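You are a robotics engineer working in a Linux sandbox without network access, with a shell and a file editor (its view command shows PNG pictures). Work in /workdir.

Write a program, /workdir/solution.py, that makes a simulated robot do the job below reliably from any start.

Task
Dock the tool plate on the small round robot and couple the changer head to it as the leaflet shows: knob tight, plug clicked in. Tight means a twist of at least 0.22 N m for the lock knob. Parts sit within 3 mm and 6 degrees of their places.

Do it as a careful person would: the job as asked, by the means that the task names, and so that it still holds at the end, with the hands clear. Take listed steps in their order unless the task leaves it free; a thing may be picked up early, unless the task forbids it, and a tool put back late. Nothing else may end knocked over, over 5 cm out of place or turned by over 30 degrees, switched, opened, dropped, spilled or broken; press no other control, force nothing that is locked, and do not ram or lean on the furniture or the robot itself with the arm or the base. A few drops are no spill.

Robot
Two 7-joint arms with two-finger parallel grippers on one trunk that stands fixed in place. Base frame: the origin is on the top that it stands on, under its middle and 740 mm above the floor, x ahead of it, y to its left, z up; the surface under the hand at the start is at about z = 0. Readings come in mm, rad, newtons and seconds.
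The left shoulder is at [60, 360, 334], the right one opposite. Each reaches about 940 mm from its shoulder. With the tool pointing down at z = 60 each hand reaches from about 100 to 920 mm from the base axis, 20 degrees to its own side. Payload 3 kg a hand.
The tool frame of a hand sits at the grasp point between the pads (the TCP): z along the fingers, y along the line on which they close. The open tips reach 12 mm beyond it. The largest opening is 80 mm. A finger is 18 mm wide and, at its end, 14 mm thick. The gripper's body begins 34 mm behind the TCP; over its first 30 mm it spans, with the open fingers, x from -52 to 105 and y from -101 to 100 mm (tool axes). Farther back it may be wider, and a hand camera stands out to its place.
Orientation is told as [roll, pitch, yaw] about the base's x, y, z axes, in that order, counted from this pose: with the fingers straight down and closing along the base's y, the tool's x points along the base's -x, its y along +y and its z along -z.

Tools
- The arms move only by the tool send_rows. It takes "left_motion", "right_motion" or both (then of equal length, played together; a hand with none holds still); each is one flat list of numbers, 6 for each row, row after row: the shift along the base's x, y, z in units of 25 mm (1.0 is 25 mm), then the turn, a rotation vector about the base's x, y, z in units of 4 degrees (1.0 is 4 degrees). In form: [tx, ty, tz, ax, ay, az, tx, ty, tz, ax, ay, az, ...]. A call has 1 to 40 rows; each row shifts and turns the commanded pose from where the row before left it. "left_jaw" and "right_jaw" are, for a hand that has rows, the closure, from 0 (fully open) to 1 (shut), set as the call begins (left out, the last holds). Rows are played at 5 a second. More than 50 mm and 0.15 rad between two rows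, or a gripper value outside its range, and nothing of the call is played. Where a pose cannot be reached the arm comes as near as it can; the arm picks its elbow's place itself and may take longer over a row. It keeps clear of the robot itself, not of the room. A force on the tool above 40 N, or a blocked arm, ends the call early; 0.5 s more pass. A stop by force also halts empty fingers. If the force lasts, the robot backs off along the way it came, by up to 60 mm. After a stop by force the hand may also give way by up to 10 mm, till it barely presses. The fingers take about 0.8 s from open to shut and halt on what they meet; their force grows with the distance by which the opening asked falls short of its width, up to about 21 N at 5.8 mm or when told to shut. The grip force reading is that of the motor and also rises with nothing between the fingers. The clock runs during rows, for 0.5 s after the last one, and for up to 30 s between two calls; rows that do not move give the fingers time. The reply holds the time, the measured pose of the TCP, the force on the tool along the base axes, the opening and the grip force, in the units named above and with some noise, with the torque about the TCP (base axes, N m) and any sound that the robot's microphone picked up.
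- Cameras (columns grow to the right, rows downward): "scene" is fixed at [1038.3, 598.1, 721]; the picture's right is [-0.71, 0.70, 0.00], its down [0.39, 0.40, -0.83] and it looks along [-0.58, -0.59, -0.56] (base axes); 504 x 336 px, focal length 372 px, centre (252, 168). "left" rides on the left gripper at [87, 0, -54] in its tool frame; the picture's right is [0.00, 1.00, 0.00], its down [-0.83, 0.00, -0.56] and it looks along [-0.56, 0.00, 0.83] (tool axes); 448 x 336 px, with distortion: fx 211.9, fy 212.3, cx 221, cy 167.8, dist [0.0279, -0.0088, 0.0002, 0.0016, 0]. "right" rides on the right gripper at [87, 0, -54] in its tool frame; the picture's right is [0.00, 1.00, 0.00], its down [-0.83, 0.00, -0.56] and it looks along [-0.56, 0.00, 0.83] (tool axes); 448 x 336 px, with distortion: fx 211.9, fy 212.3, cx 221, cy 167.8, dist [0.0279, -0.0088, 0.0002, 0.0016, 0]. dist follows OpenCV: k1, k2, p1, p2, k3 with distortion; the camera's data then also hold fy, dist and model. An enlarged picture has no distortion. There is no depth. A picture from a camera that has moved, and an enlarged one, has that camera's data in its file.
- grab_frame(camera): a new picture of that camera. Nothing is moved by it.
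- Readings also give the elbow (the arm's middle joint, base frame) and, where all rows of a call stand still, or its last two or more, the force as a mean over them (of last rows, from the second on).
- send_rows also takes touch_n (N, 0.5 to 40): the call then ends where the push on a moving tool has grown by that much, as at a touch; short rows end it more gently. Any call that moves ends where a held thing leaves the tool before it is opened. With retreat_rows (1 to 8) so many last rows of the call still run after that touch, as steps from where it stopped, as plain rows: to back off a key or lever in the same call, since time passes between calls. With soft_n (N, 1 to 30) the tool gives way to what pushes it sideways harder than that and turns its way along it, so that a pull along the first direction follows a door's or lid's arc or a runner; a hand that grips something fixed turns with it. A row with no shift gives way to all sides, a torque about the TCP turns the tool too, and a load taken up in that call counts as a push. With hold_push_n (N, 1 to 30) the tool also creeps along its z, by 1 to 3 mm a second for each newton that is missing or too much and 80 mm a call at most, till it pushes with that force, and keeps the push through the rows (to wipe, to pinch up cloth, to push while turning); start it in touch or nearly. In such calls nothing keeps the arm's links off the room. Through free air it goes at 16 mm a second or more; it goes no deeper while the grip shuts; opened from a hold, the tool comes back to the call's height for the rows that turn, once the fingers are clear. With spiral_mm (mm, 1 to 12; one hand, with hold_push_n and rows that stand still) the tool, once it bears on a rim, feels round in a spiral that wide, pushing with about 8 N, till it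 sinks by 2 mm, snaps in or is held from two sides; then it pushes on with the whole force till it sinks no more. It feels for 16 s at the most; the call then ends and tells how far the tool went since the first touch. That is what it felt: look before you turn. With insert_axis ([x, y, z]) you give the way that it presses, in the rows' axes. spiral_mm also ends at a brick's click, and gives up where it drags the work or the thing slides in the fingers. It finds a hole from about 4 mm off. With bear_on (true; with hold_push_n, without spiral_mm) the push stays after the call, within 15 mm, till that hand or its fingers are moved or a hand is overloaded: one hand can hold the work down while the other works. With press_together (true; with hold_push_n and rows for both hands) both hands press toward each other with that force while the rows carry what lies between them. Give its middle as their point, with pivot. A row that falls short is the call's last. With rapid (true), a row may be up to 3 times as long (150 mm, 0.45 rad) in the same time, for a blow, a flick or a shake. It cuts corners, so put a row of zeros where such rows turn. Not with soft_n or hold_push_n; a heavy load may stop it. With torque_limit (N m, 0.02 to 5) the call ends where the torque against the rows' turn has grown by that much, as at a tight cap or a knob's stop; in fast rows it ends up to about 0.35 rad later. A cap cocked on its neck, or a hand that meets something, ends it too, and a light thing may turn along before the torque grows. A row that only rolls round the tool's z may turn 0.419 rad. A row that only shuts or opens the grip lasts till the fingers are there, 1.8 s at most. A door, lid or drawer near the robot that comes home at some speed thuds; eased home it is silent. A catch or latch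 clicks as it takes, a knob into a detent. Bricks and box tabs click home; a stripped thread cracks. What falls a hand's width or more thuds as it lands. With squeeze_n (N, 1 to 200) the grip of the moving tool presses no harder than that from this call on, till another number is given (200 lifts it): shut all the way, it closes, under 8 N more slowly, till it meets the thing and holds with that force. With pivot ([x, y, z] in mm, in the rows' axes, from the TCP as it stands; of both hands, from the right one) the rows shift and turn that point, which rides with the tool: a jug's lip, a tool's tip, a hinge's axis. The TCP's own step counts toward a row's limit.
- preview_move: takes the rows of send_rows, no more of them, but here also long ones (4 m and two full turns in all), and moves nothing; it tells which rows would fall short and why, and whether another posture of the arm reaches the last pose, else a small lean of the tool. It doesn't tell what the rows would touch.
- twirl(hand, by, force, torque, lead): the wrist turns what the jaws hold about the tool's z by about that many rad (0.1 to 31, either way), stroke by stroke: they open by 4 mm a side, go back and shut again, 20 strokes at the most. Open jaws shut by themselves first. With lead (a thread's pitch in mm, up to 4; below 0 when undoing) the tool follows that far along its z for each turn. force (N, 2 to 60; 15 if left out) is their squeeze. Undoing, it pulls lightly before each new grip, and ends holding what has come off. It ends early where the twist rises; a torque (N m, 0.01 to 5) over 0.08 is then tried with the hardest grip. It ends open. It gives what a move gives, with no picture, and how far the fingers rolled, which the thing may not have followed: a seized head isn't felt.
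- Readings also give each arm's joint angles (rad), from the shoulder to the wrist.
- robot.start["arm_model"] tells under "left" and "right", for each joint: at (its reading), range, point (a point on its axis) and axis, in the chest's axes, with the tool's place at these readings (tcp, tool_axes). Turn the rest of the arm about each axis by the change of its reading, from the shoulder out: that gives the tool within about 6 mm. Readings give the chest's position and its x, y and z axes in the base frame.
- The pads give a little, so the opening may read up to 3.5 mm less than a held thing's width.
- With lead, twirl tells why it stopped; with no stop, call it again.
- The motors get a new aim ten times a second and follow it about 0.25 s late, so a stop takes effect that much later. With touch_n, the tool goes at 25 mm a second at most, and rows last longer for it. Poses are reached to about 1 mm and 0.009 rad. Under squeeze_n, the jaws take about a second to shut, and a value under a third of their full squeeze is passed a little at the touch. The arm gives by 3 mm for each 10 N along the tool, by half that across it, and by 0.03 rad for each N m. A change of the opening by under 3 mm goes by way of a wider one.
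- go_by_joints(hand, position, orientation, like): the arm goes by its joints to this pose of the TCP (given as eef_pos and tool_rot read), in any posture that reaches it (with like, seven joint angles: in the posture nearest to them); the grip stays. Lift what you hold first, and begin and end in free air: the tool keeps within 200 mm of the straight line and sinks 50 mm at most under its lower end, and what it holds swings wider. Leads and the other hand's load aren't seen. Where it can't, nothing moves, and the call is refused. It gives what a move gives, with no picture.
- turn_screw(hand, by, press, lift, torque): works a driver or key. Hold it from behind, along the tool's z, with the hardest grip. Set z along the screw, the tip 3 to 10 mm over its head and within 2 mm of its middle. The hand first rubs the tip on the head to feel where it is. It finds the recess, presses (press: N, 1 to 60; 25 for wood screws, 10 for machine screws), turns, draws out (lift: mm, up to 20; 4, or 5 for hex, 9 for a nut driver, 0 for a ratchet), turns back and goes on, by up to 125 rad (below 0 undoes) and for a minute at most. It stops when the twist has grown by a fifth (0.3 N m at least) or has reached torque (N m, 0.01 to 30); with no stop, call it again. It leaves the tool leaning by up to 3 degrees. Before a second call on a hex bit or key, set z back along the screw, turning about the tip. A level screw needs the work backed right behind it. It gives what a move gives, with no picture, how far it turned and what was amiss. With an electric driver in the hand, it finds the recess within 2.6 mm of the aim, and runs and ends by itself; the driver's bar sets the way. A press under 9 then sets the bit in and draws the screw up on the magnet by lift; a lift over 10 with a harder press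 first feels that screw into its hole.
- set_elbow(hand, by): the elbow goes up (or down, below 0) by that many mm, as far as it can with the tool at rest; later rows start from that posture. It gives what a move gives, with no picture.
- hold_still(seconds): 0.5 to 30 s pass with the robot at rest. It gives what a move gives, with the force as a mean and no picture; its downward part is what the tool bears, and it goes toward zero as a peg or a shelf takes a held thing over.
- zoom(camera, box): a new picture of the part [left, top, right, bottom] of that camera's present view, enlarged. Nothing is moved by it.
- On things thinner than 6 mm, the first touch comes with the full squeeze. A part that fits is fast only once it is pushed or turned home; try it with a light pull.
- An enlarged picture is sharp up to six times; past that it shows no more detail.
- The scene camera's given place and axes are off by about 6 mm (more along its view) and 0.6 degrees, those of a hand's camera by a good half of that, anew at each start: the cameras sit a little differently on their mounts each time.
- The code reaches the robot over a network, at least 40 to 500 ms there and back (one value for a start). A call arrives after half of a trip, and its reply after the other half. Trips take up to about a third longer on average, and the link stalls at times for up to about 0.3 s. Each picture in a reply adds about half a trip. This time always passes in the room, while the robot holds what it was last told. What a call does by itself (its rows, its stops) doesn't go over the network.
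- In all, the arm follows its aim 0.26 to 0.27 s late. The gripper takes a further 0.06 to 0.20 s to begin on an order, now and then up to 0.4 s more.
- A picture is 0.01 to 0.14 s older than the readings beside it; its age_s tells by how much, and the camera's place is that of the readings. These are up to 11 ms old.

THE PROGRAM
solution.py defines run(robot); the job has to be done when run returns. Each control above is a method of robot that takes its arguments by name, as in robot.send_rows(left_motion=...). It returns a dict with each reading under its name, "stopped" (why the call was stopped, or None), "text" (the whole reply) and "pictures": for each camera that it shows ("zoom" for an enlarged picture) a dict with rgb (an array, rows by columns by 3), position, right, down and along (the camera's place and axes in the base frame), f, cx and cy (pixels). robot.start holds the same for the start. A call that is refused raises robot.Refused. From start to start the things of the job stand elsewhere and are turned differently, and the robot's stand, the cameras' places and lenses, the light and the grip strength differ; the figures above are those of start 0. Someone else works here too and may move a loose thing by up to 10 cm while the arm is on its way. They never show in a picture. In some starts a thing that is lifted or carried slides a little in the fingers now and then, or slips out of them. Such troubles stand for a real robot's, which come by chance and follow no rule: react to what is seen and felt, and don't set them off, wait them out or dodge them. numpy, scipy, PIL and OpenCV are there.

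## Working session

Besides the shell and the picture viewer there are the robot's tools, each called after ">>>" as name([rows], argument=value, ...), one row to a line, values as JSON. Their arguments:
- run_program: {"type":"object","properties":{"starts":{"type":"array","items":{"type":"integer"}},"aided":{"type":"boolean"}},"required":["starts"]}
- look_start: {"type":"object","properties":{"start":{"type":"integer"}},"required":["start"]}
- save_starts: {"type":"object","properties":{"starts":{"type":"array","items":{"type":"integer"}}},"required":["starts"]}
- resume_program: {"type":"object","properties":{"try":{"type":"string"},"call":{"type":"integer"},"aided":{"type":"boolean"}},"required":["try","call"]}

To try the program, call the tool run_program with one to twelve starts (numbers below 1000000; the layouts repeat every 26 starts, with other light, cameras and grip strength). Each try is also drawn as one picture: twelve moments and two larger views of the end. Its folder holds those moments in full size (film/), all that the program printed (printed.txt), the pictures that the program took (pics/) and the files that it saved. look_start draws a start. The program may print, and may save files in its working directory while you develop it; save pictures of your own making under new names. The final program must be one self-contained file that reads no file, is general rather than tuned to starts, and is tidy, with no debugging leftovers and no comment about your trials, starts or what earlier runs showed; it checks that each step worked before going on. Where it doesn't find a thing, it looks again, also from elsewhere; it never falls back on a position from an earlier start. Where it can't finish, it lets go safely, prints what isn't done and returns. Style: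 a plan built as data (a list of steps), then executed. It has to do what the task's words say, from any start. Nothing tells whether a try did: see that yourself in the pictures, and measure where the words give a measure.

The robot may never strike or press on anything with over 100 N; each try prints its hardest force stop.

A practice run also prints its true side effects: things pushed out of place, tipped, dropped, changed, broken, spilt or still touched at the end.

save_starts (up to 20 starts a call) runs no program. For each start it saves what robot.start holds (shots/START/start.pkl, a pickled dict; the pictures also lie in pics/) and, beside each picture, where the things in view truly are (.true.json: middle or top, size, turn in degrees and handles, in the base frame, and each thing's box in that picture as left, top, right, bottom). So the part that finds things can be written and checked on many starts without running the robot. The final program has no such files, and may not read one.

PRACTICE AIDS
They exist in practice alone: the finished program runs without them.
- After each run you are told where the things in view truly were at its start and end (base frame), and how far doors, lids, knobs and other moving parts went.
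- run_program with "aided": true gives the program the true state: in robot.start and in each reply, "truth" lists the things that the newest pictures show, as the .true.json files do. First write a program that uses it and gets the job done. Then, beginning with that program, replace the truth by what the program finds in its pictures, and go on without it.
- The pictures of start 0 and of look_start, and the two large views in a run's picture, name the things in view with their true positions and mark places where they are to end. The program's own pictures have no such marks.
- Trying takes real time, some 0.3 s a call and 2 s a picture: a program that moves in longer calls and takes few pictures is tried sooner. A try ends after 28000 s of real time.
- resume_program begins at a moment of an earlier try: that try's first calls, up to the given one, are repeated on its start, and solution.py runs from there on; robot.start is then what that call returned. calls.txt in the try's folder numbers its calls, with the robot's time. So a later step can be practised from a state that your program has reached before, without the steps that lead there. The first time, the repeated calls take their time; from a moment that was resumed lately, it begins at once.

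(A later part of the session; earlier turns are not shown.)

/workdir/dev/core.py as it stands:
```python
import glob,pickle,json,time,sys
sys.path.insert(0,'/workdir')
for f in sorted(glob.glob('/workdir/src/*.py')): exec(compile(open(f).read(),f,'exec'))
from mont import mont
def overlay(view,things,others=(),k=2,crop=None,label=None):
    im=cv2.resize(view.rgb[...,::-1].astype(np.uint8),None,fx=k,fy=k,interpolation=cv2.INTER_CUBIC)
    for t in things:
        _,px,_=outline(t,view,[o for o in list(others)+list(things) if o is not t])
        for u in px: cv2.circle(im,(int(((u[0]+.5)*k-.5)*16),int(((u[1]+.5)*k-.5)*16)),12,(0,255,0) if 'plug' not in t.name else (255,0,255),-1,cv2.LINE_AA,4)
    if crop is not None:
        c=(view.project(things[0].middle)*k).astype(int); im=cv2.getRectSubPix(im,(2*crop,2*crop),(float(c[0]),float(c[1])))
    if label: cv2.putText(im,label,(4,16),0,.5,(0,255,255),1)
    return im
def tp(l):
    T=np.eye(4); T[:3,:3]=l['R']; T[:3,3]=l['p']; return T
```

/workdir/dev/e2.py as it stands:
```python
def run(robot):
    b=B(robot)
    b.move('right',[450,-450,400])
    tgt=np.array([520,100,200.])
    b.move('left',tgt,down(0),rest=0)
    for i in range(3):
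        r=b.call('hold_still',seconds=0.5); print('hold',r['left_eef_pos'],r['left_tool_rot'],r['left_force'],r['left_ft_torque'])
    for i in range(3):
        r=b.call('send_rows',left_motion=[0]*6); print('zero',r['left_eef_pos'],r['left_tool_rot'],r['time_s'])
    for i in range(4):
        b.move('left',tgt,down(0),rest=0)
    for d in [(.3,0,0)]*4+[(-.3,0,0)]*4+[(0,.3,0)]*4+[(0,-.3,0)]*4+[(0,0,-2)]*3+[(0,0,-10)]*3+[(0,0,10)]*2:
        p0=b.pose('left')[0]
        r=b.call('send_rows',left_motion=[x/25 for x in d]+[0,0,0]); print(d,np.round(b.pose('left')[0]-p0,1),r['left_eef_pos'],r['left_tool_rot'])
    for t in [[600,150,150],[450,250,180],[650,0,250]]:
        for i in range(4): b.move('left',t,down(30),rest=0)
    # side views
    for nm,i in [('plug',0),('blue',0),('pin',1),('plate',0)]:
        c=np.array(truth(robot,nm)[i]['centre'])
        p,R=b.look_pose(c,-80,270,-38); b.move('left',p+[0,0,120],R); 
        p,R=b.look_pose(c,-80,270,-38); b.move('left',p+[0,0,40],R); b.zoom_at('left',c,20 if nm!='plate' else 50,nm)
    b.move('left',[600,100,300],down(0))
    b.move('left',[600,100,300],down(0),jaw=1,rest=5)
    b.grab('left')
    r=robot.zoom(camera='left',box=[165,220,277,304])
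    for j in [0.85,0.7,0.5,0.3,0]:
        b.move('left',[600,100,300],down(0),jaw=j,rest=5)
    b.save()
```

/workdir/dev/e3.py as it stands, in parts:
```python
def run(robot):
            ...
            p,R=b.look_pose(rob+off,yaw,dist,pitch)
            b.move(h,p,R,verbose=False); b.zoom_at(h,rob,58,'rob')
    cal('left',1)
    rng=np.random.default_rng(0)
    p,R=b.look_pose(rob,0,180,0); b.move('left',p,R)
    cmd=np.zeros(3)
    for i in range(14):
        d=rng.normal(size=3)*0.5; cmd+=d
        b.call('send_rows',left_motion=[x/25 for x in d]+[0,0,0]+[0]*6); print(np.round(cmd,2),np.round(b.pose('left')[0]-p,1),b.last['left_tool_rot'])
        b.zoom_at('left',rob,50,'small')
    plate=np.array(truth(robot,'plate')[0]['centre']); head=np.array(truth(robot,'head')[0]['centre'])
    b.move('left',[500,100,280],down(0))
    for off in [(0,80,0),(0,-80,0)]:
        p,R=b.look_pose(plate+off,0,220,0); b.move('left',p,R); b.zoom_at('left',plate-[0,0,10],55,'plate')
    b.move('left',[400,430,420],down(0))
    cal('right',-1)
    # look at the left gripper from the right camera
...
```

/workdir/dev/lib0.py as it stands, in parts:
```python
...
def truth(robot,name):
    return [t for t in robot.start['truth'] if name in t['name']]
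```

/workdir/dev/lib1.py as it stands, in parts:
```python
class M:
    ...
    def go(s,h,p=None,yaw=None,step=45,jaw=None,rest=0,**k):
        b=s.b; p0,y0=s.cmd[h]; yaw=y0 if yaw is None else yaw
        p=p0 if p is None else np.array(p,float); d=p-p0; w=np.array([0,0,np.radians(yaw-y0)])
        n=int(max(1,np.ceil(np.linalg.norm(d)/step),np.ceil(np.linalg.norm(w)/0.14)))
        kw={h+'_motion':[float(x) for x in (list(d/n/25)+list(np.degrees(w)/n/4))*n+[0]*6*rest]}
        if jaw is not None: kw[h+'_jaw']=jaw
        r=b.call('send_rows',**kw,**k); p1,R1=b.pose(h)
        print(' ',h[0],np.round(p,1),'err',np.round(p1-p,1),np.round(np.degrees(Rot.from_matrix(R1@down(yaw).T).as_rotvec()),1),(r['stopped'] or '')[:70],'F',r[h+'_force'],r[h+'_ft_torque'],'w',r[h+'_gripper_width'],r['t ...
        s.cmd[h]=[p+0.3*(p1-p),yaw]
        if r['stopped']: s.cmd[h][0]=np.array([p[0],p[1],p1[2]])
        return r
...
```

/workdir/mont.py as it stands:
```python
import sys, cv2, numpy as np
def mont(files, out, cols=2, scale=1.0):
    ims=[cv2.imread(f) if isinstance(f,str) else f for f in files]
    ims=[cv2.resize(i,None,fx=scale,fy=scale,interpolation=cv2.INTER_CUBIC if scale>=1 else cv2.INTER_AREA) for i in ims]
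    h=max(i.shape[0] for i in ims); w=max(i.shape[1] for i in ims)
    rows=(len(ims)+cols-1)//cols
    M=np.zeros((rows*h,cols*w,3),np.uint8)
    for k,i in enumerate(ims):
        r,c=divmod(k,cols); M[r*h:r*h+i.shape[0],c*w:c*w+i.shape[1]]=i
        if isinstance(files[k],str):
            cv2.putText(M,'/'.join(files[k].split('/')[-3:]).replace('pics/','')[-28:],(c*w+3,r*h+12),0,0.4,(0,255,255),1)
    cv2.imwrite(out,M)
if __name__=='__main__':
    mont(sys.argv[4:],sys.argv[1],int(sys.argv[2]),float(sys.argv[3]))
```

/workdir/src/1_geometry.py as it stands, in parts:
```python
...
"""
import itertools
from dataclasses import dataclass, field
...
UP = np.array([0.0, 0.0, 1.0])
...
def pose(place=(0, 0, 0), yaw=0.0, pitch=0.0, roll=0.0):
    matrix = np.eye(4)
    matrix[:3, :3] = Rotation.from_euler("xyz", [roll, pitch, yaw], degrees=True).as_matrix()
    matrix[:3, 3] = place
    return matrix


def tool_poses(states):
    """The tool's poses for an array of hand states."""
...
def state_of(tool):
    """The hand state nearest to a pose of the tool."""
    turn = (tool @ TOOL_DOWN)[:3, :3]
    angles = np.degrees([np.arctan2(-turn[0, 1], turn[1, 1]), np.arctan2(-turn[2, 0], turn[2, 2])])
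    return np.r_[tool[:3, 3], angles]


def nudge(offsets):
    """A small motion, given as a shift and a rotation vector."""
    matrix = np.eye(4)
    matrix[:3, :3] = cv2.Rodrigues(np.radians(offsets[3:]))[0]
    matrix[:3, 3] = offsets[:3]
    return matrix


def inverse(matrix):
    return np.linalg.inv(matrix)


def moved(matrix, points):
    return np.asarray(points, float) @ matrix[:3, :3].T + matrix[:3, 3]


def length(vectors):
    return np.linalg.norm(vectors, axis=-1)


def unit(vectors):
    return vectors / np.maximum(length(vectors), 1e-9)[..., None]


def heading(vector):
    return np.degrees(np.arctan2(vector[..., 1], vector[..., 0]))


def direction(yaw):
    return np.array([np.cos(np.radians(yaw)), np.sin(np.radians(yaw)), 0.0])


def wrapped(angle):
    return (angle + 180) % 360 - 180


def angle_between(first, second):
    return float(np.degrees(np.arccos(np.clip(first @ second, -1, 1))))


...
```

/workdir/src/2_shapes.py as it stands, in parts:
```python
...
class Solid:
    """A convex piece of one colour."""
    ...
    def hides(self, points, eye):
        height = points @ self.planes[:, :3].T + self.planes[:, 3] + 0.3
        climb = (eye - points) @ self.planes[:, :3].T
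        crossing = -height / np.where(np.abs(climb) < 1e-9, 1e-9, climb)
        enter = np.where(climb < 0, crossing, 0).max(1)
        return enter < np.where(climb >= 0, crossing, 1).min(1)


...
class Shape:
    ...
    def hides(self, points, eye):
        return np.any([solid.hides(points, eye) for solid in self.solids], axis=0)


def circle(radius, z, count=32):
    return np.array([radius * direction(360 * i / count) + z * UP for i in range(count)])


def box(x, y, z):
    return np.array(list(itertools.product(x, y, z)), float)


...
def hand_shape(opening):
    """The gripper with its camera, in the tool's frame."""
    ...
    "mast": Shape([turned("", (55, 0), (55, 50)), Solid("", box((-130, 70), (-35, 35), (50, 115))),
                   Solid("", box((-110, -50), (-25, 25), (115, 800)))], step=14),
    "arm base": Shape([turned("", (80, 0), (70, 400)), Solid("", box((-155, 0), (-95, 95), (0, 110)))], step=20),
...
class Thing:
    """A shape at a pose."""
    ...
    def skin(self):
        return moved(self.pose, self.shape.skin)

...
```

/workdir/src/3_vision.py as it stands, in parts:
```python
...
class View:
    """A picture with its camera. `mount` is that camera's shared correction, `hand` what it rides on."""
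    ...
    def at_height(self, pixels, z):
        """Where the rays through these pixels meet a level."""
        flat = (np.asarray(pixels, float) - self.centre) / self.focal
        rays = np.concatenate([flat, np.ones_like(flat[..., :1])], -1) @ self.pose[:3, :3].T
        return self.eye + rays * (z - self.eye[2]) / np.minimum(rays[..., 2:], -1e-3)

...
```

View /workdir/v/a.png

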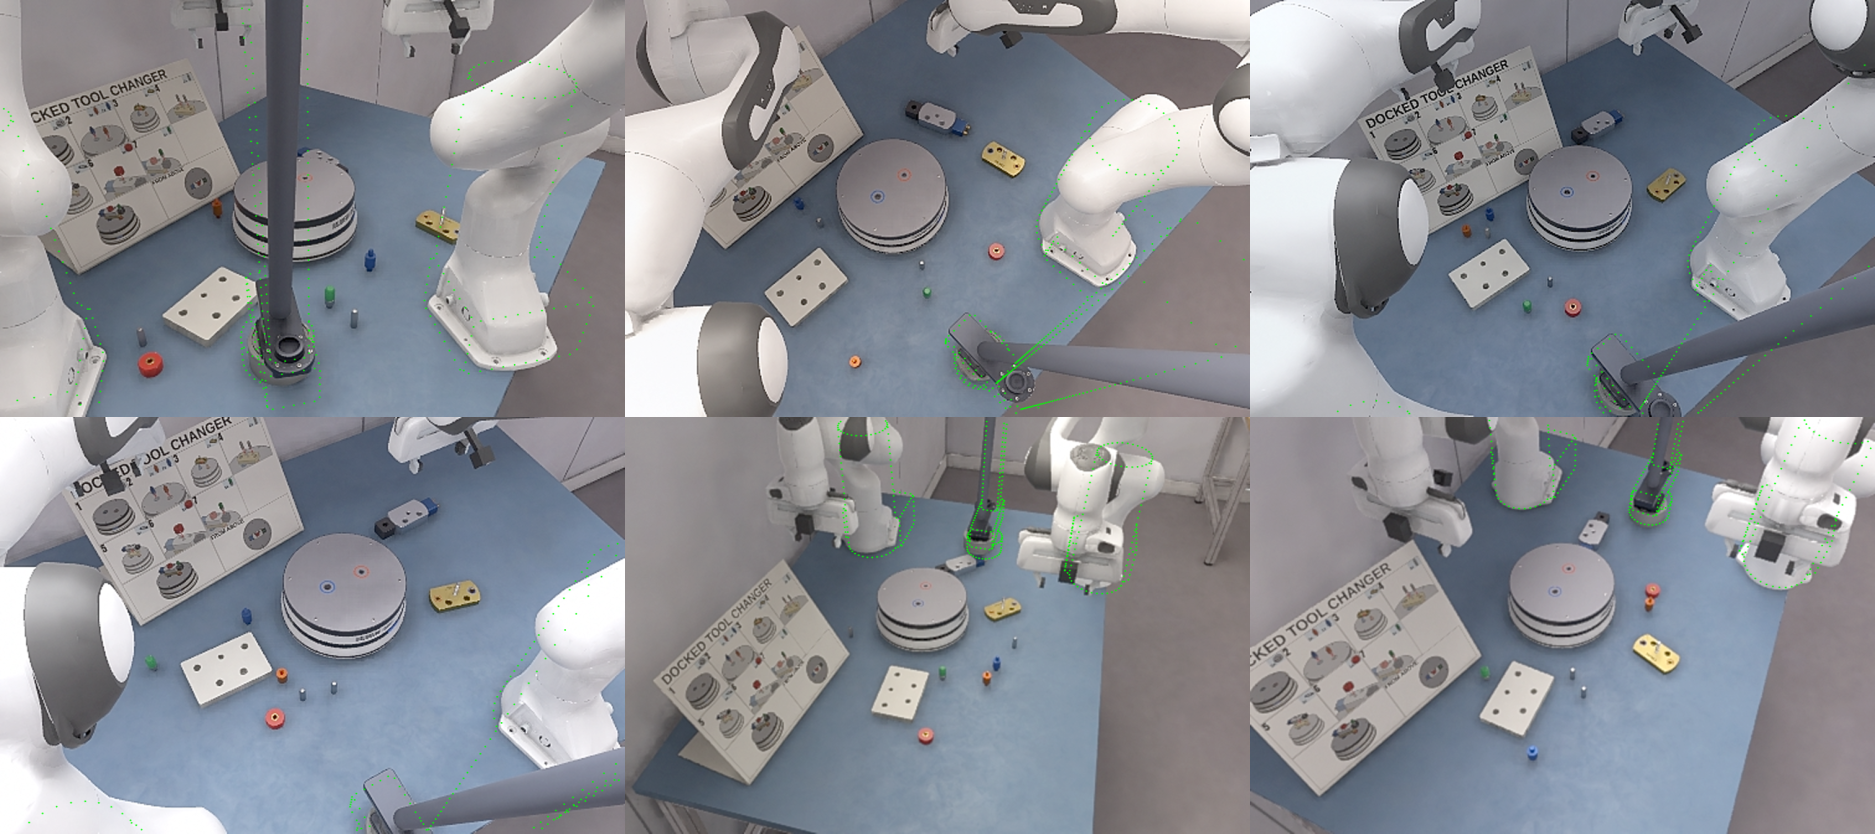

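```bash
cd /workdir; python3 - <<'E'
exec(open('dev/core.py').read())
for i,pts in ((9,[(294,284),(504,310)]),(18,[(310,302),(504,246)]),(19,[(312,322),(504,290)])):
    s=pickle.load(open('shots/%d/start.pkl'%i,'rb')); v=View(s['pictures']['scene'],np.zeros(6))
    for p in pts:
        r=v.at_height(p,0)-v.eye; print(i,(v.eye-r*v.eye[1]/r[1]).round())
E
```

```text
9 [ -6.   0. 151.]
9 [-147.    0.  740.]
18 [ -8.   0. 139.]
18 [-130.    0.  658.]
19 [23.  0. 94.]
19 [-116.    0.  642.]
```

```bash
cd /workdir; python3 - <<'E'
s=open('src/2_shapes.py').read()
s=s.replace('''Solid("", box((-110, -50), (-25, 25), (115, 800)))], step=14),''','''Solid("", circle(22, 115, 12), circle(22, 800, 12) - (165, 0, 0))], step=14),''')
open('src/2_shapes.py','w').write(s)
E
grep -n -A12 "^knob" runs/008_start12/printed.txt | grep -v truth | cut -c1-120 | tail -3; grep -o "left_eef_pos[^']*\|rolled[^']*\|stopped in row[^]]*\|expected.*" runs/008_start12/printed.txt | tail -9 | cut -c1-200
cat > src/4_arm.py <<'E'
# ---------------------------------------------------------------------------------------- arms

CAMERA_IN_TOOL = np.array([[0, -0.827, -0.562, 87], [1, 0, 0, 0], [0, -0.562, 0.827, -54], [0, 0, 0, 1]])
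LINK_RADII = np.array([75] * 4 + [65] * 4 + [55] * 3)
HAND_BALLS = np.array([[0, 0, -20, 55], [0, 70, -70, 50], [0, -70, -70, 50], [90, 0, -70, 35]])
BALL_RADII = np.r_[LINK_RADII, HAND_BALLS[:, 3]]


class Camera:
    """Takes enlarged pictures, which are free of distortion."""

    def __init__(self, robot, name):
        picture = robot.start["pictures"][name]
        self.robot, self.name, self.mount = robot, name, np.zeros(6)
        self.size = np.array(picture["rgb"].shape[1::-1])
        self.focal, self.centre = picture["f"], np.array([picture["cx"], picture["cy"]])

    def take(self, middle=None, zoom=1.0, hand=None):
        half = self.size / 2 / np.clip(zoom, 1, 5)
        middle = np.clip(self.size / 2 if middle is None else middle, half, self.size - half)
        frame = [int(round(value)) for value in (*(middle - half), *(middle + half))]
        return View(self.robot.zoom(camera=self.name, box=frame)["pictures"]["zoom"], self.mount, hand)


class Arm:
    """One arm with its hand and camera: what it can reach, where it is, and its motions."""

    def __init__(self, robot, side, readings):
        self.robot, self.side, self.readings = robot, side, readings
        self.camera, self.calibrated = Camera(robot, side), False
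        model, chest = robot.start["arm_model"][side], np.eye(4)
        chest[:3] = np.c_[np.transpose(readings["chest axes"]), readings["chest position"]]
        self.zero, self.limits = np.array(model["at"]), np.array(model["range"])
        self.points, self.axes = moved(chest, model["point"]), unit(np.array(model["axis"]) @ chest[:3, :3].T)
        self.tool_at_zero = np.eye(4)
        self.tool_at_zero[:3] = chest[:3] @ np.r_[np.c_[np.transpose(model["tool_axes"]), model["tcp"]], [[0, 0, 0, 1]]]
        self.shoulder = self.points[0]
        self.roll_sign = np.sign(self.chain(self.zero[None])[1][0, 6] @ -self.tool_at_zero[:3, 2])
        self.aim = self.tool

    # What the readings tell.

    @property
    def tool(self):
        roll, pitch, yaw = np.degrees(self.readings[self.side + "_tool_rot"])
        return pose(self.readings[self.side + "_eef_pos"], yaw, pitch, roll) @ TOOL_DOWN

    @property
    def joints(self):
        return np.array(self.readings[self.side + "_joint angles"])

    @property
    def state(self):
        return self.unwound(state_of(self.tool), self.joints[6])

    @property
    def opening(self):
        return self.readings[self.side + "_gripper_width"]

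    # Kinematics.

    def azimuth(self, states):
        return heading(states[..., :2] - self.shoulder[:2])

    def unwound(self, states, wrist=None):
        """The same states, with the yaw that lies nearest to the wrist's angle (or its mid range)."""
        states = np.array(states, float)
        wrist = self.limits[6].mean() if wrist is None else wrist
        near = self.azimuth(states) + self.roll_sign * np.degrees(wrist)
        states[..., 3] = near + wrapped(states[..., 3] - near)
        return states

    def chain(self, joints):
        """For rows of joint angles: a point on each joint's axis, the axes, and the tool's pose."""
        total, points, axes = np.tile(np.eye(4), (len(joints), 1, 1)), [], []
        for point, axis, change in zip(self.points, self.axes, (joints - self.zero).T):
            points.append(total[:, :3, :3] @ point + total[:, :3, 3])
            axes.append(total[:, :3, :3] @ axis)
            link = np.tile(np.eye(4), (len(joints), 1, 1))
            link[:, :3, :3] = Rotation.from_rotvec(change[:, None] * axis).as_matrix()
            link[:, :3, 3] = point - link[:, :3, :3] @ point
            total = total @ link
        return np.stack(points, 1), np.stack(axes, 1), total @ self.tool_at_zero

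    def solve(self, states):
        """Joint angles for hand states, elbow up, and whether each state is reached."""
        goals, joints = tool_poses(states), np.tile([0, 0.2, 0, 2.0, 0, 0.9, 0], (len(states), 1))
        joints[:, 0] = np.radians(self.azimuth(states)) * np.sign(self.axes[0, 2])
        joints[:, 6] = np.radians(states[:, 3] - self.azimuth(states)) * self.roll_sign
        for turn in range(24):
            joints = np.clip(joints, self.limits[:, 0], self.limits[:, 1])
            points, axes, tools = self.chain(joints)
            twist = Rotation.from_matrix(goals[:, :3, :3] @ tools[:, :3, :3].transpose(0, 2, 1)).as_rotvec()
            error = np.c_[(goals[:, :3, 3] - tools[:, :3, 3]) / 300, twist]
            jacobian = np.concatenate([np.cross(axes, tools[:, None, :3, 3] - points) / 300, axes], 2)
            jacobian[:, 2] *= 0.15
            gain = np.linalg.solve(jacobian.transpose(0, 2, 1) @ jacobian + 0.002 * np.eye(6), error[..., None])
            step = (jacobian @ gain)[..., 0] * [1, 1, 0.15, 1, 1, 1, 1]
            joints = joints + step / np.maximum(1, 2 * np.abs(step).max(1, keepdims=True))
        return joints, length(error) < 0.005

    def balls(self, joints):
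        """Centres of balls (see BALL_RADII) that fill the links and the hand."""
        points, _, tools = self.chain(np.reshape(joints, (-1, 7)))
        shoulder, elbow, wrist = points[:, 1], points[:, 3], points[:, 4]
        centres = [shoulder + (elbow - shoulder) * share for share in (0, 0.33, 0.67, 1)]
        centres += [elbow + (wrist - elbow) * share for share in (0.25, 0.5, 0.75, 1)]
        in_tool = [(0, 0, -260), (0, 0, -205), (0, 0, -150), *HAND_BALLS[:, :3]]
        return np.stack(centres + [tools[:, :3, :3] @ point + tools[:, :3, 3] for point in np.array(in_tool)], 1)

    # Motions.

    def call(self, control, **arguments):
        reply = getattr(self.robot, control)(**arguments)
        self.readings.update(reply)
        return reply

    def rows(self, states):
        """The rows that take the commanded pose through these states."""
        poses = np.r_[self.aim[None], tool_poses(states)]
        twists = Rotation.from_matrix(poses[1:, :3, :3] @ poses[:-1, :3, :3].transpose(0, 2, 1)).as_rotvec()
        return np.c_[np.diff(poses[:, :3, 3], axis=0) / 25, np.degrees(twists) / 4].ravel().tolist()

    def trust_readings(self, share):
        """Bring the remembered command closer to the measured pose."""
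        gap = inverse(self.aim) @ self.tool
        twist = Rotation.from_matrix(gap[:3, :3]).as_rotvec(degrees=True)
        self.aim = self.aim @ nudge(share * np.r_[gap[:3, 3], twist])

    def play(self, states, opening=None, **options):
        """Send one row for each state. Returns the last reply."""
        if opening is not None:
            options[self.side + "_jaw"] = float(np.clip(1 - opening / 80, 0, 1))
        for first in range(0, len(states), 40):
            part = states[first:first + 40]
            reply = self.call("send_rows", **{self.side + "_motion": self.rows(part)}, **options)
            self.aim = tool_poses(part[-1])[0]
            astray = length(self.aim[:3, 3] - self.tool[:3, 3]) > 8
            self.trust_readings(1.0 if reply["stopped"] or astray or "hold_push_n" in options else 0.3)
            if reply["stopped"] or astray:
                break
        return reply

    @property
    def commanded(self):
        return self.unwound(state_of(self.aim), self.joints[6])

    def glide(self, goal, step=30.0, **options):
        """Go straight to a state nearby."""
        start, goal = self.commanded, np.array(goal, float)
        goal[3] = start[3] + wrapped(goal[3] - start[3])
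        return self.play(spaced([start, goal], step)[1:], **options)

    def shift(self, offset, step=30.0, **options):
        return self.glide(self.commanded + np.r_[offset, 0, 0], step, **options)

    def settle(self, goal, tolerance=0.5):
        """Go to a state nearby and work off the error that remains across the table."""
        for _ in range(5):
            self.glide(goal, 12)
            if length(self.state[:2] - goal[:2]) < tolerance:
                break
            self.trust_readings(0.7)

    def set_opening(self, opening):
        return self.play([self.commanded] * 3, opening)

    def can_play(self, states):
        """Whether the robot itself expects to reach all of these states."""
        states = states[np.unique(np.linspace(0, len(states) - 1, 38).astype(int))]
        return "fall short" not in self.robot.preview_move(**{self.side + "_motion": self.rows(states)})["text"]

    def look(self, point=None, radius=None):
        """A picture with the hand's camera, enlarged to show that radius round a point."""
        hand = Thing("hand", self.tool, hand_shape(round(self.opening)))
        if point is None:
            return self.camera.take(hand=hand)
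        local = moved(inverse(self.tool @ CAMERA_IN_TOOL), point)
        pixel = self.camera.centre + self.camera.focal * local[:2] / local[2]
        return self.camera.take(pixel, self.camera.size[1] / 2 / (self.camera.focal * radius / local[2]), hand)


def spaced(states, step):
    """States along straight lines through the given ones, at most `step` mm and a like angle apart."""
    result = [np.array(states[0], float)]
    for start, end in zip(states, states[1:]):
        change = np.subtract(end, start)
        count = int(np.ceil(max(length(change[:3]) / step, length(change[3:]) / min(7.5, step / 2), 1e-6)))
        result += [start + change * (i + 1) / count for i in range(count)]
    return np.array(result)


E
cat > dev/k1.py <<'E'
exec(open('dev/core.py').read())
class FR:
    def __init__(s,i): s.start=pickle.load(open('shots/%d/start.pkl'%i,'rb'))
for i in (0,7):
  r=FR(i)
  for side in ('left','right'):
    a=Arm(r,side,dict(r.start)); st=a.state
    t0=time.time(); q,ok=a.solve(st[None]); print(side,st.round(1),q.round(2),ok,a.joints,a.roll_sign)
    S=np.array([[60+rr,a.shoulder[1],z,y,p] for rr in range(150,950,50) for z in (30,160,400) for y in (0,90,170) for p in (-30,0,30)],float); S=a.unwound(S)
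    t0=time.time(); q,ok=a.solve(S); print(len(S),time.time()-t0)
    if i==0 and side=='left':
      for z in (30,160,400):
        for y in (0,90,170):
          for p in (-30,0,30):
            m=(S[:,2]==z)&(abs(wrapped(S[:,3]-y))<1)&(S[:,4]==p); print(z,y,p,''.join('#' if o else '.' for o in ok[m]),abs(q[m&ok][:,2]).max().round(2))
E
python3 dev/k1.py
```

```text
159-  l [267.  104.   59.5] err [-0.2 -0.1  0.7] [ 0.2 -0.   0.3]  F [-0.8, 0.3, 0.0] [0.02, -0.02, -0.01] w 56.0 249.0 
160-  l [267.  104.   14.5] err [ 0.5  0.  -1.8] [ 0.2 -0.   0.3]  F [0.3, -0.4, -0.4] [0.04, -0.03, 0.0] w 56.0 251.7 [
161-  l [267.2 104.   14. ] err [ 0.4  0.1 -1.2] [ 0.2 -0.   0.3]  F [0.2, -0.4, -1.3] [0.02, 0.01, 0.0] w 35.8 253.8 []
expected 159 at [399.3 -81.4 195.9]
stopped in row 7 (left hand): the force on the tool changed by as much F [0.0, 0.5, 0.1
expected 191.5 at [399.8 -79.4 190.8]
left_eef_pos: [399.3, -78.9, 186.5]
rolled: 18.85
left_eef_pos: [398.7, -79.8, 183.7]
rolled: 16.406
left_eef_pos: [399.0, -80.2, 188.7]
rolled: 5.533
left [545.5 198.4 285.6  -0.   -0. ] [[ 0.32 -0.05 -0.    2.26 -0.    0.94  0.32]] [ True] [ 0.227 -0.054  0.094  2.258  0.007  0.935  0.318] 1.0
432 0.17453432083129883
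30 0 -30 .......########. 0.0
30 0 0 ...###########.. 0.0
30 0 30 .##########..... 0.0
30 90 -30 ............#... 0.01
30 90 0 ...###########.. 0.0
30 90 30 .############... 0.01
30 170 -30 .##########..... 0.0
30 170 0 ...###########.. 0.0
30 170 30 .......########. 0.21
160 0 -30 .....##########. 0.0
160 0 0 ...###########.. 0.0
160 0 30 .##########..... 0.0
160 90 -30 ..........####.. 0.01
160 90 0 ...###########.. 0.0
160 90 30 ...###########.. 0.01
160 170 -30 .##########..... 0.0
160 170 0 ...###########.. 0.0
160 170 30 .....###....###. 0.24
400 0 -30 ..#############. 0.0
400 0 0 #############... 0.0
400 0 30 ##########...... 0.0
400 90 -30 .############... 0.02
400 90 0 #############... 0.0
400 90 30 #############... 0.03
400 170 -30 ##########...... 0.0
400 170 0 #############... 0.0
400 170 30 ..#############. 0.0
right [ 499.3 -331.6  302.8    0.    -0. ] [[ 0.06 -0.29  0.    2.46  0.    0.97  0.06]] [ True] [-0.005 -0.29   0.068  2.464  0.023  0.965  0.047] -1.0
432 0.1643071174621582
left [631.   18.6 303.   -0.   -0. ] [[ 0.54  0.38  0.    1.62 -0.    1.14  0.54]] [ True] [ 0.527  0.382  0.014  1.623 -0.005  1.136  0.543] 1.0
432 0.1182253360748291
right [ 383.2 -361.   341.8    0.    -0. ] [[-0.   -0.73 -0.    2.71  0.    1.17 -0.  ]] [ True] [ 3.000e-03 -7.330e-01 -7.000e-03  2.709e+00 -5.000e-03  1.168e+00
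  2.000e-03] -1.0
432 0.126326322555542
```

```bash
cd /workdir; cat > src/5_plan.py <<'E'
# ------------------------------------------------------------------------------------ planning

@dataclass(frozen=True)
class Grip:
    """How a part is held: its width, the opening that goes round it, the height at which it is pinched."""
    width: float
    opening: float
    height: float
    round: bool = True
    upright_hand: bool = False


GRIPS = {
    "blue post": Grip(20, 38, 28),
    "orange post": Grip(20, 38, 28),
    "plate": Grip(54, 76, 21.5, round=False),
    "pin": Grip(12, 30, 27),
    "head": Grip(54, 76, 16, round=False),
    "knob": Grip(35, 54, 14.5, upright_hand=True),
    "plug": Grip(18, 36, 27),
}
YAWS = np.arange(0, 360, 15)
PITCHES = (0, 15, -15, 25, -25, 35, 45)
HOVER = 55


@dataclass(order=True)
class Choice:
    """A hand state for an arm; `direct` tells whether a part gripped so can go straight to its seat."""
    cost: float
    arm: Arm = field(compare=False)
    state: np.ndarray = field(compare=False)
    direct: bool = field(default=True, compare=False)


def raised(states, height):
    return np.asarray(states, float) + [0, 0, height, 0, 0]


def upright(thing):
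    return thing.pose[2, 2] > 0.95


def in_hand(part, state):
    """A part's pose in the tool's frame. A round part is spun about its axis to face the fingers."""
    held = inverse(tool_poses(state)[0]) @ part.pose
    if GRIPS[part.name].round:
        across = unit(np.cross((0, 1, 0), held[:3, 2]))
        held[:3, :2] = np.c_[across, np.cross(held[:3, 2], across)]
    return held


class World:
    """What stands where, and which hand states and paths keep clear of it."""

    def __init__(self, arms):
        self.arms, self.things = arms, {}
        self.fixtures = [Thing("mast", pose())] + [Thing("arm base", pose(arm.shoulder * (1, 1, 0))) for arm in arms]
        self.table = np.zeros((0, 2))
        self.known_free = np.vstack([(centre + circle(radius, 0, 12))[:, :2] for arm in arms
                                     for centre, radius in zip(arm.balls(arm.joints)[0], BALL_RADII)])

    def others(self, *skip):
        return [thing for key, thing in self.things.items() if key not in skip] + self.fixtures

    def add_table(self, points):
        points = np.vstack([self.table, points])
        self.table = points[ConvexHull(points).vertices]

    def beyond(self, points, *areas):
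        """How far points lie outside the outline of some areas."""
        sides = ConvexHull(np.vstack(areas)).equations
        return (points[..., :2] @ sides[:, :2].T + sides[:, 2]).max(-1)

    def rate(self, arm, states, opening, skip=(), held=None, margin=2.5):
        """A cost for each hand state: infinite if out of reach or closer to something than the margin.

        Walls may stand anywhere past the table's edge, so overhanging it costs too.
        """
        joints, reached = arm.solve(states)
        slack = np.minimum(joints - arm.limits[:, 0], arm.limits[:, 1] - joints) - [0, 0, 0, 0.04, 0, 0, 0.06]
        slack = np.c_[slack, joints[:, 3] - 0.5]
        balls, tools, hand = arm.balls(joints), tool_poses(states), hand_shape(round(opening))
        overhang = (self.beyond(balls, self.table, self.known_free) + BALL_RADII).max(1)
        cost = 30 * np.maximum(0.35 - slack, 0).sum(1) + 0.25 * np.maximum(overhang, 0)
        cost[~reached | (slack.min(1) < 0.03)] = np.inf
        others = self.others(*skip)
        points = np.vstack([thing.skin for thing in others])
        not_own = length(points[:, :2] - arm.shoulder[:2]) > 190
        margins = np.broadcast_to(margin, len(states))
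        for i in np.flatnonzero(np.isfinite(cost)):
            back, tool = inverse(tools[i]), tools[i]
            near = moved(back, points[length(points - moved(tool, (0, 0, -60))) < 175])
            gap = min(hand.distance(near).min(initial=50),
                      (hand.distance(moved(back, balls[i, :3])) - LINK_RADII[:3]).min(),
                      (cdist(balls[i, 3:11], points[not_own]).min(1) - LINK_RADII[3:]).min())
            if held is not None:
                gap = min(gap, held.distance(near).min(initial=50), moved(tool, held.skin)[:, 2].min())
            floor = moved(tool, hand.corners)[:, 2].min()
            cost[i] += np.inf if gap < margins[i] or floor < 1.2 else 0.03 * max(25 - gap, 0) ** 2
        return cost

    def rate_descent(self, arm, states, opening, skip=()):
        """As rate, for states that are entered from straight above."""
        cost = self.rate(arm, states, opening, skip)
        usable = np.isfinite(cost)
        if usable.any():
            cost[usable] += 0.5 * self.rate(arm, raised(states[usable], HOVER), opening, skip)
        return cost

    def effort(self, arm, states, active):
        """A small cost for the way to these states, and for waking the other arm."""
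        change = states - arm.state
        return 0.004 * length(change[:, :3]) + 0.012 * np.abs(change[:, 3]) + (0 if arm is active else 8)

    def grasp_states(self, part):
        """Hand states from which the fingers close on a part."""
        grip, axis = GRIPS[part.name], part.pose[:3, 2]
        if not grip.round:
            yaws = heading(part.pose[:3, 0]) + np.array([0, 180])
        elif abs(axis[2]) > 0.7:
            yaws = YAWS
        else:
            yaws = heading(axis) + np.array([0, 180])
        point = moved(part.pose, grip.height * UP)
        states = np.array([[*point, yaw, pitch] for yaw in yaws for pitch in PITCHES])
        tilt = np.radians(states[:, 4])
        states[:, 2] = np.maximum(point[2], part.skin[:, 2].min() + 12 * np.cos(tilt) + 9 * np.abs(np.sin(tilt)) + 2)
        return states

    def placings(self, arm, key, held, seat):
        """Ways to put a part, held at that pose in the tool's frame, at a pose. Cheapest first."""
        grip = GRIPS[self.things[key].name]
        seats = [seat @ pose(yaw=yaw) for yaw in (YAWS if grip.round else [0])]
        states = arm.unwound([state_of(each @ inverse(held)) for each in seats])
        cost = self.rate_descent(arm, states, grip.width + 12, [key])
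        return sorted(Choice(c, arm, state) for c, state in zip(cost, states) if np.isfinite(c))

    def grasps(self, key, seat, active):
        """Ways to grip a part, counting what it then costs to seat it or to set it down in between."""
        part, grip, choices = self.things[key], GRIPS[self.things[key].name], []
        for arm in self.arms:
            states, endings = arm.unwound(self.grasp_states(part)), {}
            cost = self.rate_descent(arm, states, grip.opening, [key])
            cost += self.effort(arm, states, active) + 0.35 * np.abs(states[:, 4])
            for total, state in zip(cost, states):
                if not np.isfinite(total):
                    continue
                held = in_hand(part, state)
                kind, lean = tuple(held[:3, :3].round(1).ravel() + 0.0), angle_between(held[:3, 2], -UP)
                if kind not in endings:
                    allowed = lean < (3 if grip.upright_hand else 70)
                    endings[kind] = self.placings(arm, key, held, seat) if allowed else []
                ending = endings[kind][0].cost if endings[kind] else np.inf
                if lean < 70:
                    choices.append(Choice(total + 0.1 * lean + min(ending, 60), arm, state, ending < 60))
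        return sorted(choices)

    def free_places(self, key):
        """Poses on the open table where a part could be set down, the roomiest first."""
        part, centre = self.things[key], self.things["round robot"].pose[:3, 3]
        points = np.vstack([thing.skin for thing in self.others(key)])
        places = np.array([centre * (1, 1, 0) + radius * direction(yaw) for radius in (230, 290, 350) for yaw in YAWS])
        room = np.minimum(cdist(places[:, :2], points[:, :2]).min(1), -self.beyond(places, self.table))
        order = np.argsort(0.05 * length(places - part.pose[:3, 3]) - np.minimum(room, 130))
        return [pose(places[i], heading(places[i] - centre) + yaw) for i in order if room[i] > part.shape.radius + 25
                for yaw in ([0] if GRIPS[part.name].round else [0, 180])]

    def with_thing_at(self, key, new_pose):
        """A copy of the world in which one thing stands elsewhere."""
        world = copy.copy(self)
        world.things = {**self.things, key: self.things[key].at(new_pose)}
        return world

    def pushes(self, key, seat, active):
        """Ways to slide a flat part sideways to where it can be gripped: pairs of a start and a shift."""
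        part, found = self.things[key], []
        for side, distance in itertools.product((1, -1), (50, 80, 110)):
            shift = side * distance * part.pose[:3, 1]
            after = self.with_thing_at(key, pose(shift) @ part.pose)
            points = np.vstack([thing.skin for thing in self.others(key)])
            swept = min(part.at(pose(share * shift) @ part.pose).distance(points).min() for share in (0.4, 0.7, 1))
            if swept < 4 or self.beyond(after.things[key].skin, self.table).max() > -30:
                continue
            grasps = after.grasps(key, seat, active)
            start = part.middle * (1, 1, 0) - unit(shift) * (part.shape.size[1] / 2 + 19) + 18 * UP
            for arm in self.arms if grasps else ():
                states = arm.unwound([[*start, heading(shift) + yaw, pitch] for yaw in (0, 180) for pitch in PITCHES])
                cost = self.rate_descent(arm, states, 30) + after.rate_descent(arm, states + np.r_[shift, 0, 0], 30)
                cost += self.effort(arm, states, active) + grasps[0].cost + 0.05 * distance
                found += [(Choice(c, arm, state), shift) for c, state in zip(cost, states) if np.isfinite(c)]
        return sorted(found, key=lambda pair: pair[0].cost)

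    def viewpoints(self, arms, active, target, distance, skip=(), yaws=YAWS[::2], pitches=(0, -15, 20), held=None):
        """Hand states from which the camera sees a point unhindered, above and beside the fingers."""
        choices = []
        for arm in arms:
            states = np.array([[0, 0, 0, yaw, pitch] for yaw in yaws for pitch in pitches], float)
            cameras = tool_poses(states) @ CAMERA_IN_TOOL
            eyes = target - distance * cameras[:, :3, :3] @ unit(np.array([0.7 if held else 0, -0.25, 1]))
            states[:, :3] = eyes - cameras[:, :3, 3]
            states = arm.unwound(states)
            cost = self.rate(arm, states, arm.opening, skip if held else (), held, margin=20)
            cost += self.effort(arm, states, active) + 0.15 * np.abs(states[:, 4])
            spots = target + circle(25, 8, 6)
            for total, state, eye in zip(cost, states, eyes):
                if np.isfinite(total):
                    hidden = np.any([thing.hides(spots, eye) for thing in self.others(*skip)], axis=0)
                    choices.append(Choice(total + 60 * hidden.mean(), arm, state))
        return sorted(choices)

    def routes(self, arm, goal, opening, skip=(), held=None):
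        """Clear paths to a state, one state for each row: the low and straight ones first."""
        start, goal, found = arm.commanded, np.array(goal, float), []
        paths = [[start, goal]]
        for height, eased in itertools.product((max(start[2], goal[2]), 170, 240, 320, 410), (False, True)):
            if height >= max(start[2], goal[2]) - (60 if height > 400 else 0):
                ends = [self.eased(arm, state) if eased else state.copy() for state in (start, goal)]
                ends[0][2] = ends[1][2] = height
                paths += [[start, *ends, goal], [start, *self.arc(arm, *ends), goal]]
        for path in paths:
            states = spaced(path, 35 if held else 45)
            from_ends = np.minimum(length(states[:, :2] - start[:2]), length(states[:, :2] - goal[:2]))
            cost = self.rate(arm, states[1:], opening, skip, held, np.clip(2 + from_ends[1:] / 3, 2, 22))
            if np.isfinite(cost).all():
                found.append((cost.max() + 0.3 * len(states), states[1:]))
                if cost.max() < max(cost[0], cost[-1]) + 4:
                    break
        return [states for _, states in sorted(found, key=lambda pair: pair[0])]

    @staticmethod
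    def eased(arm, state):
        """A state in the same direction from the shoulder, at a comfortable reach."""
        reach = np.clip(length(state[:2] - arm.shoulder[:2]), 390, 660)
        return np.r_[(arm.shoulder + reach * direction(arm.azimuth(state)))[:2], state[2:4], 0]

    @staticmethod
    def arc(arm, start, end):
        """States from one to another, swinging round the shoulder."""
        polar = [np.r_[length(state[:2] - arm.shoulder[:2]), arm.azimuth(state), state[2:]] for state in (start, end)]
        return [np.r_[(arm.shoulder + each[0] * direction(each[1]))[:2], each[2:]] for each in np.linspace(*polar, 5)]

    @staticmethod
    def gap_between(first_balls, second_balls):
        """For each posture of the first arm, its least distance from any posture of the second."""
        gaps = length(first_balls[:, None, :, None] - second_balls[None, :, None])
        return (gaps - BALL_RADII[:, None] - BALL_RADII).min((1, 2, 3))

    def parkings(self, arm, busy_balls):
        """States in which an idle arm leaves room for the other one's postures."""
        states = np.array([[*(arm.shoulder + reach * direction(azimuth))[:2], z, azimuth + twist, 0]
                           for reach in (300, 380) for azimuth in range(-70, 71, 10) for z in (330, 450)
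                           for twist in (0, 90 * np.sign(-arm.shoulder[1]))])
        gap = self.gap_between(arm.balls(arm.solve(states)[0]), busy_balls)
        cost = self.rate(arm, states, arm.opening, margin=25) + self.effort(arm, states, arm)
        cost += 0.25 * np.maximum(110 - gap, 0) + 2 * np.maximum(35 - gap, 0)
        return sorted(Choice(c, arm, state) for c, state in zip(cost, states) if np.isfinite(c))


E
sed -i 's/^import itertools/import copy\nimport itertools/' src/1_geometry.py
cat > dev/truth.py <<'E'
NAMES={'blue rest post':'blue post','orange rest post':'orange post','oval tool plate':'plate','guide pin':'pin','changer head':'head','lock knob':'knob','code plug':'plug','leaflet':'leaflet','small round robot':'round robot','peg holder':'holder'}
def true_thing(t):
    n=NAMES[t['name']]; c=np.array(t['centre'],float); T=pose((c[0],c[1],t['foot_top_z'][0]),t['yaw'])
    if n=='head': T=T@pose((2,0,0))
    return Thing(n,T)
def true_things(lists):
    seen={}
    for L in lists:
        for t in L: seen[(t['name'],tuple(np.round(np.array(t['centre'][:2])/4).astype(int)) if 'pin' in t['name'] else 0)]=t
    out={};k=0
    for t in seen.values():
        th=true_thing(t)
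        if th.name=='pin': k+=1; out['pin %d'%k]=th
        else: out[th.name]=th
    return out
def shot_things(i): return true_things([json.load(open('/workdir/shots/%d/pics/000_%s.true.json'%(i,c)))['things'] for c in ('scene','left','right')])
class FR:
    def __init__(s,i): s.start=pickle.load(open('/workdir/shots/%d/start.pkl'%i,'rb'))
SEATS=[('blue post',(-38,0,88)),('orange post',(38,0,88)),('plate',(0,0,124)),('pin 1',(-20,15,128)),('pin 2',(20,15,128)),('head',(0,0,140)),('knob',(0,0,166)),('plug',(64,0,156))]
E
cat > dev/k2.py <<'E'
exec(open('dev/core.py').read()); exec(open('dev/truth.py').read())
for i in map(int,sys.argv[1:]):
    r=FR(i); rd=dict(r.start); arms=[Arm(r,s,rd) for s in('left','right')]; w=World(arms); w.things=shot_things(i)
    R=w.things['round robot'].pose
    w.add_table(moved(R,box((-650,650),(-480,480),(0,)))[:,:2])
    active=arms[1]; out=[]; t0=time.time()
    for key,s in SEATS:
        if key not in w.things: out.append(key+':missing'); continue
        seat=R@pose(s); g=w.grasps(key,seat,active)
        if not g:
            p=w.pushes(key,seat,active) if not GRIPS[w.things[key].name].round else []
            out.append('%s:PUSH%s'%(key,(p[0][0].arm.side[0],round(p[0][0].cost),p[0][0].state[3:].round(),p[0][1].round()) if p else 'NONE'))
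        else:
            c=g[0]; active=c.arm; out.append('%s:%s%d%s%s'%(key[:3],c.arm.side[0],c.cost,'/p%d'%c.state[4] if c.state[4] else '','' if c.direct else ' STAGE'))
        w.things[key]=w.things[key].at(seat)
    print(i,' '.join(out),'%.0fs'%(time.time()-t0))
E
(python3 dev/k2.py 0 1 2 3 4 5 6 7 8 9 > /tmp/a.txt 2>&1 &  python3 dev/k2.py 10 11 12 13 14 15 16 17 18 19 > /tmp/b.txt 2>&1; wait); cat /tmp/a.txt /tmp/b.txt
```

```text
0 blu:r25 ora:r17 pla:r3 pin:r69/p-15 STAGE pin:r19 hea:r30/p15 kno:r26 plu:r17 14s
1 blu:r14 ora:r20 pla:r8 pin:r23 pin:r18 head:PUSH('l', 58, array([6., 0.]), array([-50.,  -5.,   0.])) kno:r17 plu:r17 17s
2 blu:l22 ora:r22 pla:r15/p-15 pin:r30 pin:r17 hea:r13 kno:r20 plu:r18 15s
3 blu:r15 ora:r15 pla:r12/p15 pin:r18 pin:l25 hea:l26/p15 kno:r26 plu:r14 13s
4 blu:l25 ora:l15 pla:r43/p-25 pin:r23 pin:l24 hea:r30 kno:l25 plu:l13 16s
5 blu:r23 ora:r24/p-15 pla:r3 pin:r28 pin:r17 hea:l22 kno:l17 plu:l25/p-15 15s
6 blu:r15 ora:r17 pla:r11/p15 pin:r17 pin:r26 hea:r27/p-15 kno:l27 plu:l22 19s
7 blu:l27 ora:l41/p35 pla:l4 pin:l74/p-15 STAGE pin:r43 hea:r16 kno:r35 plu:l27 11s
8 blu:r15 ora:r17 plate:PUSHNONE pin:r17 pin:r19 hea:r15 kno:r16 plu:r20 22s
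9 blu:r25/p15 ora:r21 pla:l12 pin:l76/p-25 STAGE pin:l88/p35 STAGE hea:r34 kno:l26 plu:l20 12s
10 blu:r16 orange post:PUSHNONE pla:r3 pin:r94/p35 STAGE pin:r24 hea:l44/p-25 kno:l18 plu:l22 8s
11 blue post:missing ora:l23 pla:l10/p-15 pin:r25 pin:l31 hea:r32/p15 kno:r20 plu:r17 12s
12 blu:r23/p-15 ora:r22 pla:r8 pin:r17 pin:r23 hea:l21 kno:r25 plu:r19 16s
13 blu:r37/p-25 ora:r25 plate:missing pin:r9 pin:r24/p15 hea:l31 kno:l16 plu:l13 13s
14 blu:r15 ora:r17 pla:l34/p35 pin:l81/p-25 STAGE pin:l19 hea:r29/p15 kno:r22 plu:r16 16s
15 blu:r22/p-15 ora:r17 pla:r2 pin:r24 pin:r20 hea:l24 kno:l16 plu:l17 18s
16 blu:r15 ora:r34/p-15 pla:r2 pin:r75/p-15 STAGE pin:r18 head:PUSHNONE kno:r18 plu:r17 19s
17 blu:r21 ora:r24/p-15 pla:r2 pin:r17 pin:r19 hea:l21 kno:l17 plu:l50/p35 17s
18 blu:r30/p15 ora:l22 pla:l20/p15 pin:l22 pin:l17 hea:r30 kno:l28 plu:l21 17s
19 blu:r32 ora:r32/p15 pla:r24/p25 pin:r25 pin:r17 hea:r12 kno:r17 plu:r17 20s
```

```bash
cd /workdir; python3 - <<'E'
s=open('src/5_plan.py').read()
a=s.index('        point = moved(part.pose, grip.height * UP)'); b=s.index('        return states\n\n    def placings')
s=s[:a]+'''        states = np.array([[0, 0, 0, yaw, pitch] for yaw in yaws for pitch in PITCHES], float)
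        tools = tool_poses(states)[:, :3, :3]
        along, down = (np.abs(vector @ tools) @ FINGER_TIP for vector in (axis, UP))
        states[:, :3] = moved(part.pose, (grip.tips + along)[:, None] * UP)
        states[:, 2] = np.maximum(states[:, 2], part.skin[:, 2].min() + down + 2)
'''+s[b:]
s=s.replace('the opening that goes round it, the height at which it is pinched."""','the opening that goes round it, the fingertips\' height on it."""').replace('    height: float\n    round','    tips: float\n    round')
s=s.replace('Grip(20, 38, 28)','Grip(20, 38, 16)').replace('76, 21.5','76, 9.5').replace('Grip(12, 30, 27)','Grip(12, 30, 15.5)').replace('76, 16,','76, 4,').replace('54, 14.5','54, 3').replace('Grip(18, 36, 27)','Grip(18, 36, 15)')
s=s.replace('HOVER = 55\n','HOVER = 55\nFINGER_TIP = np.array([9, 0, 12])\n')
open('src/5_plan.py','w').write(s)
E
cat > dev/top.py <<'E'
def topview(things,hand=None,k=.55,label='',extra=()):
    im=np.full((int(1100*k),int(1150*k),3),245,np.uint8)
    P=lambda X:np.stack([(X[:,0]+170)*k,(550-X[:,1])*k],1)
    COL={'blue':(200,80,0),'orange':(0,130,255),'gold':(0,190,220),'steel':(90,90,90),'grey':(170,170,170),'black':(0,0,0),'red':(0,0,220),'green':(0,160,0),'white':(215,225,225),'':(190,170,190)}
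    for t in list(things)+list(extra):
        for s in t.shape.solids: cv2.fillConvexPoly(im,cv2.convexHull((P(moved(t.pose,s.corners))*16).astype(np.int32)),COL[s.colour],cv2.LINE_AA,4)
    if hand is not None:
        for s in hand.shape.solids: cv2.polylines(im,[cv2.convexHull((P(moved(hand.pose,s.corners))*16).astype(np.int32))],True,(255,0,255),1,cv2.LINE_AA,4)
    cv2.putText(im,label,(5,20),0,.7,(0,0,0),2); return im
E
python3 - <<'E'
exec(open('dev/core.py').read()); exec(open('dev/truth.py').read()); exec(open('dev/top.py').read())
ims=[]
for i in (8,10,16,1,7,9):
    T=shot_things(i); ims.append(topview(T.values(),label=str(i),extra=[Thing('mast',pose()),Thing('arm base',pose((60,360,0))),Thing('arm base',pose((60,-360,0)))]))
    if i in(8,10,16): print(i,{k:(*t.pose[:2,3].round().astype(int).tolist(),round(heading(t.pose[:2,0]))) for k,t in T.items()})
mont(ims,'v/a.png',3,.85)
E
```

```text
8 {'blue post': (703, 49, -175), 'orange post': (652, 63, -6), 'plate': (155, -8, -80), 'pin 1': (607, 159, 51), 'pin 2': (585, -160, -63), 'head': (243, 161, -32), 'knob': (808, -144, -52), 'plug': (515, 92, 132), 'leaflet': (645, -350, 178), 'round robot': (400, -80, -180), 'holder': (670, -60, -180)}
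10 {'blue post': (809, -159, -92), 'orange post': (757, -24, 29), 'plate': (345, 42, -42), 'pin 1': (910, -147, -159), 'pin 2': (642, 110, 24), 'head': (488, -262, -3), 'knob': (704, 124, 133), 'plug': (818, 109, -126), 'round robot': (600, -80, -180)}
16 {'blue post': (662, -162, -71), 'orange post': (566, -28, -170), 'plate': (497, 158, -18), 'pin 1': (562, -159, -177), 'pin 2': (580, 226, 3), 'head': (191, -84, 92), 'knob': (589, -223, -97), 'plug': (606, 72, 91), 'leaflet': (602, -378, -179), 'holder': (670, -60, -180), 'round robot': (400, -80, -180)}
```

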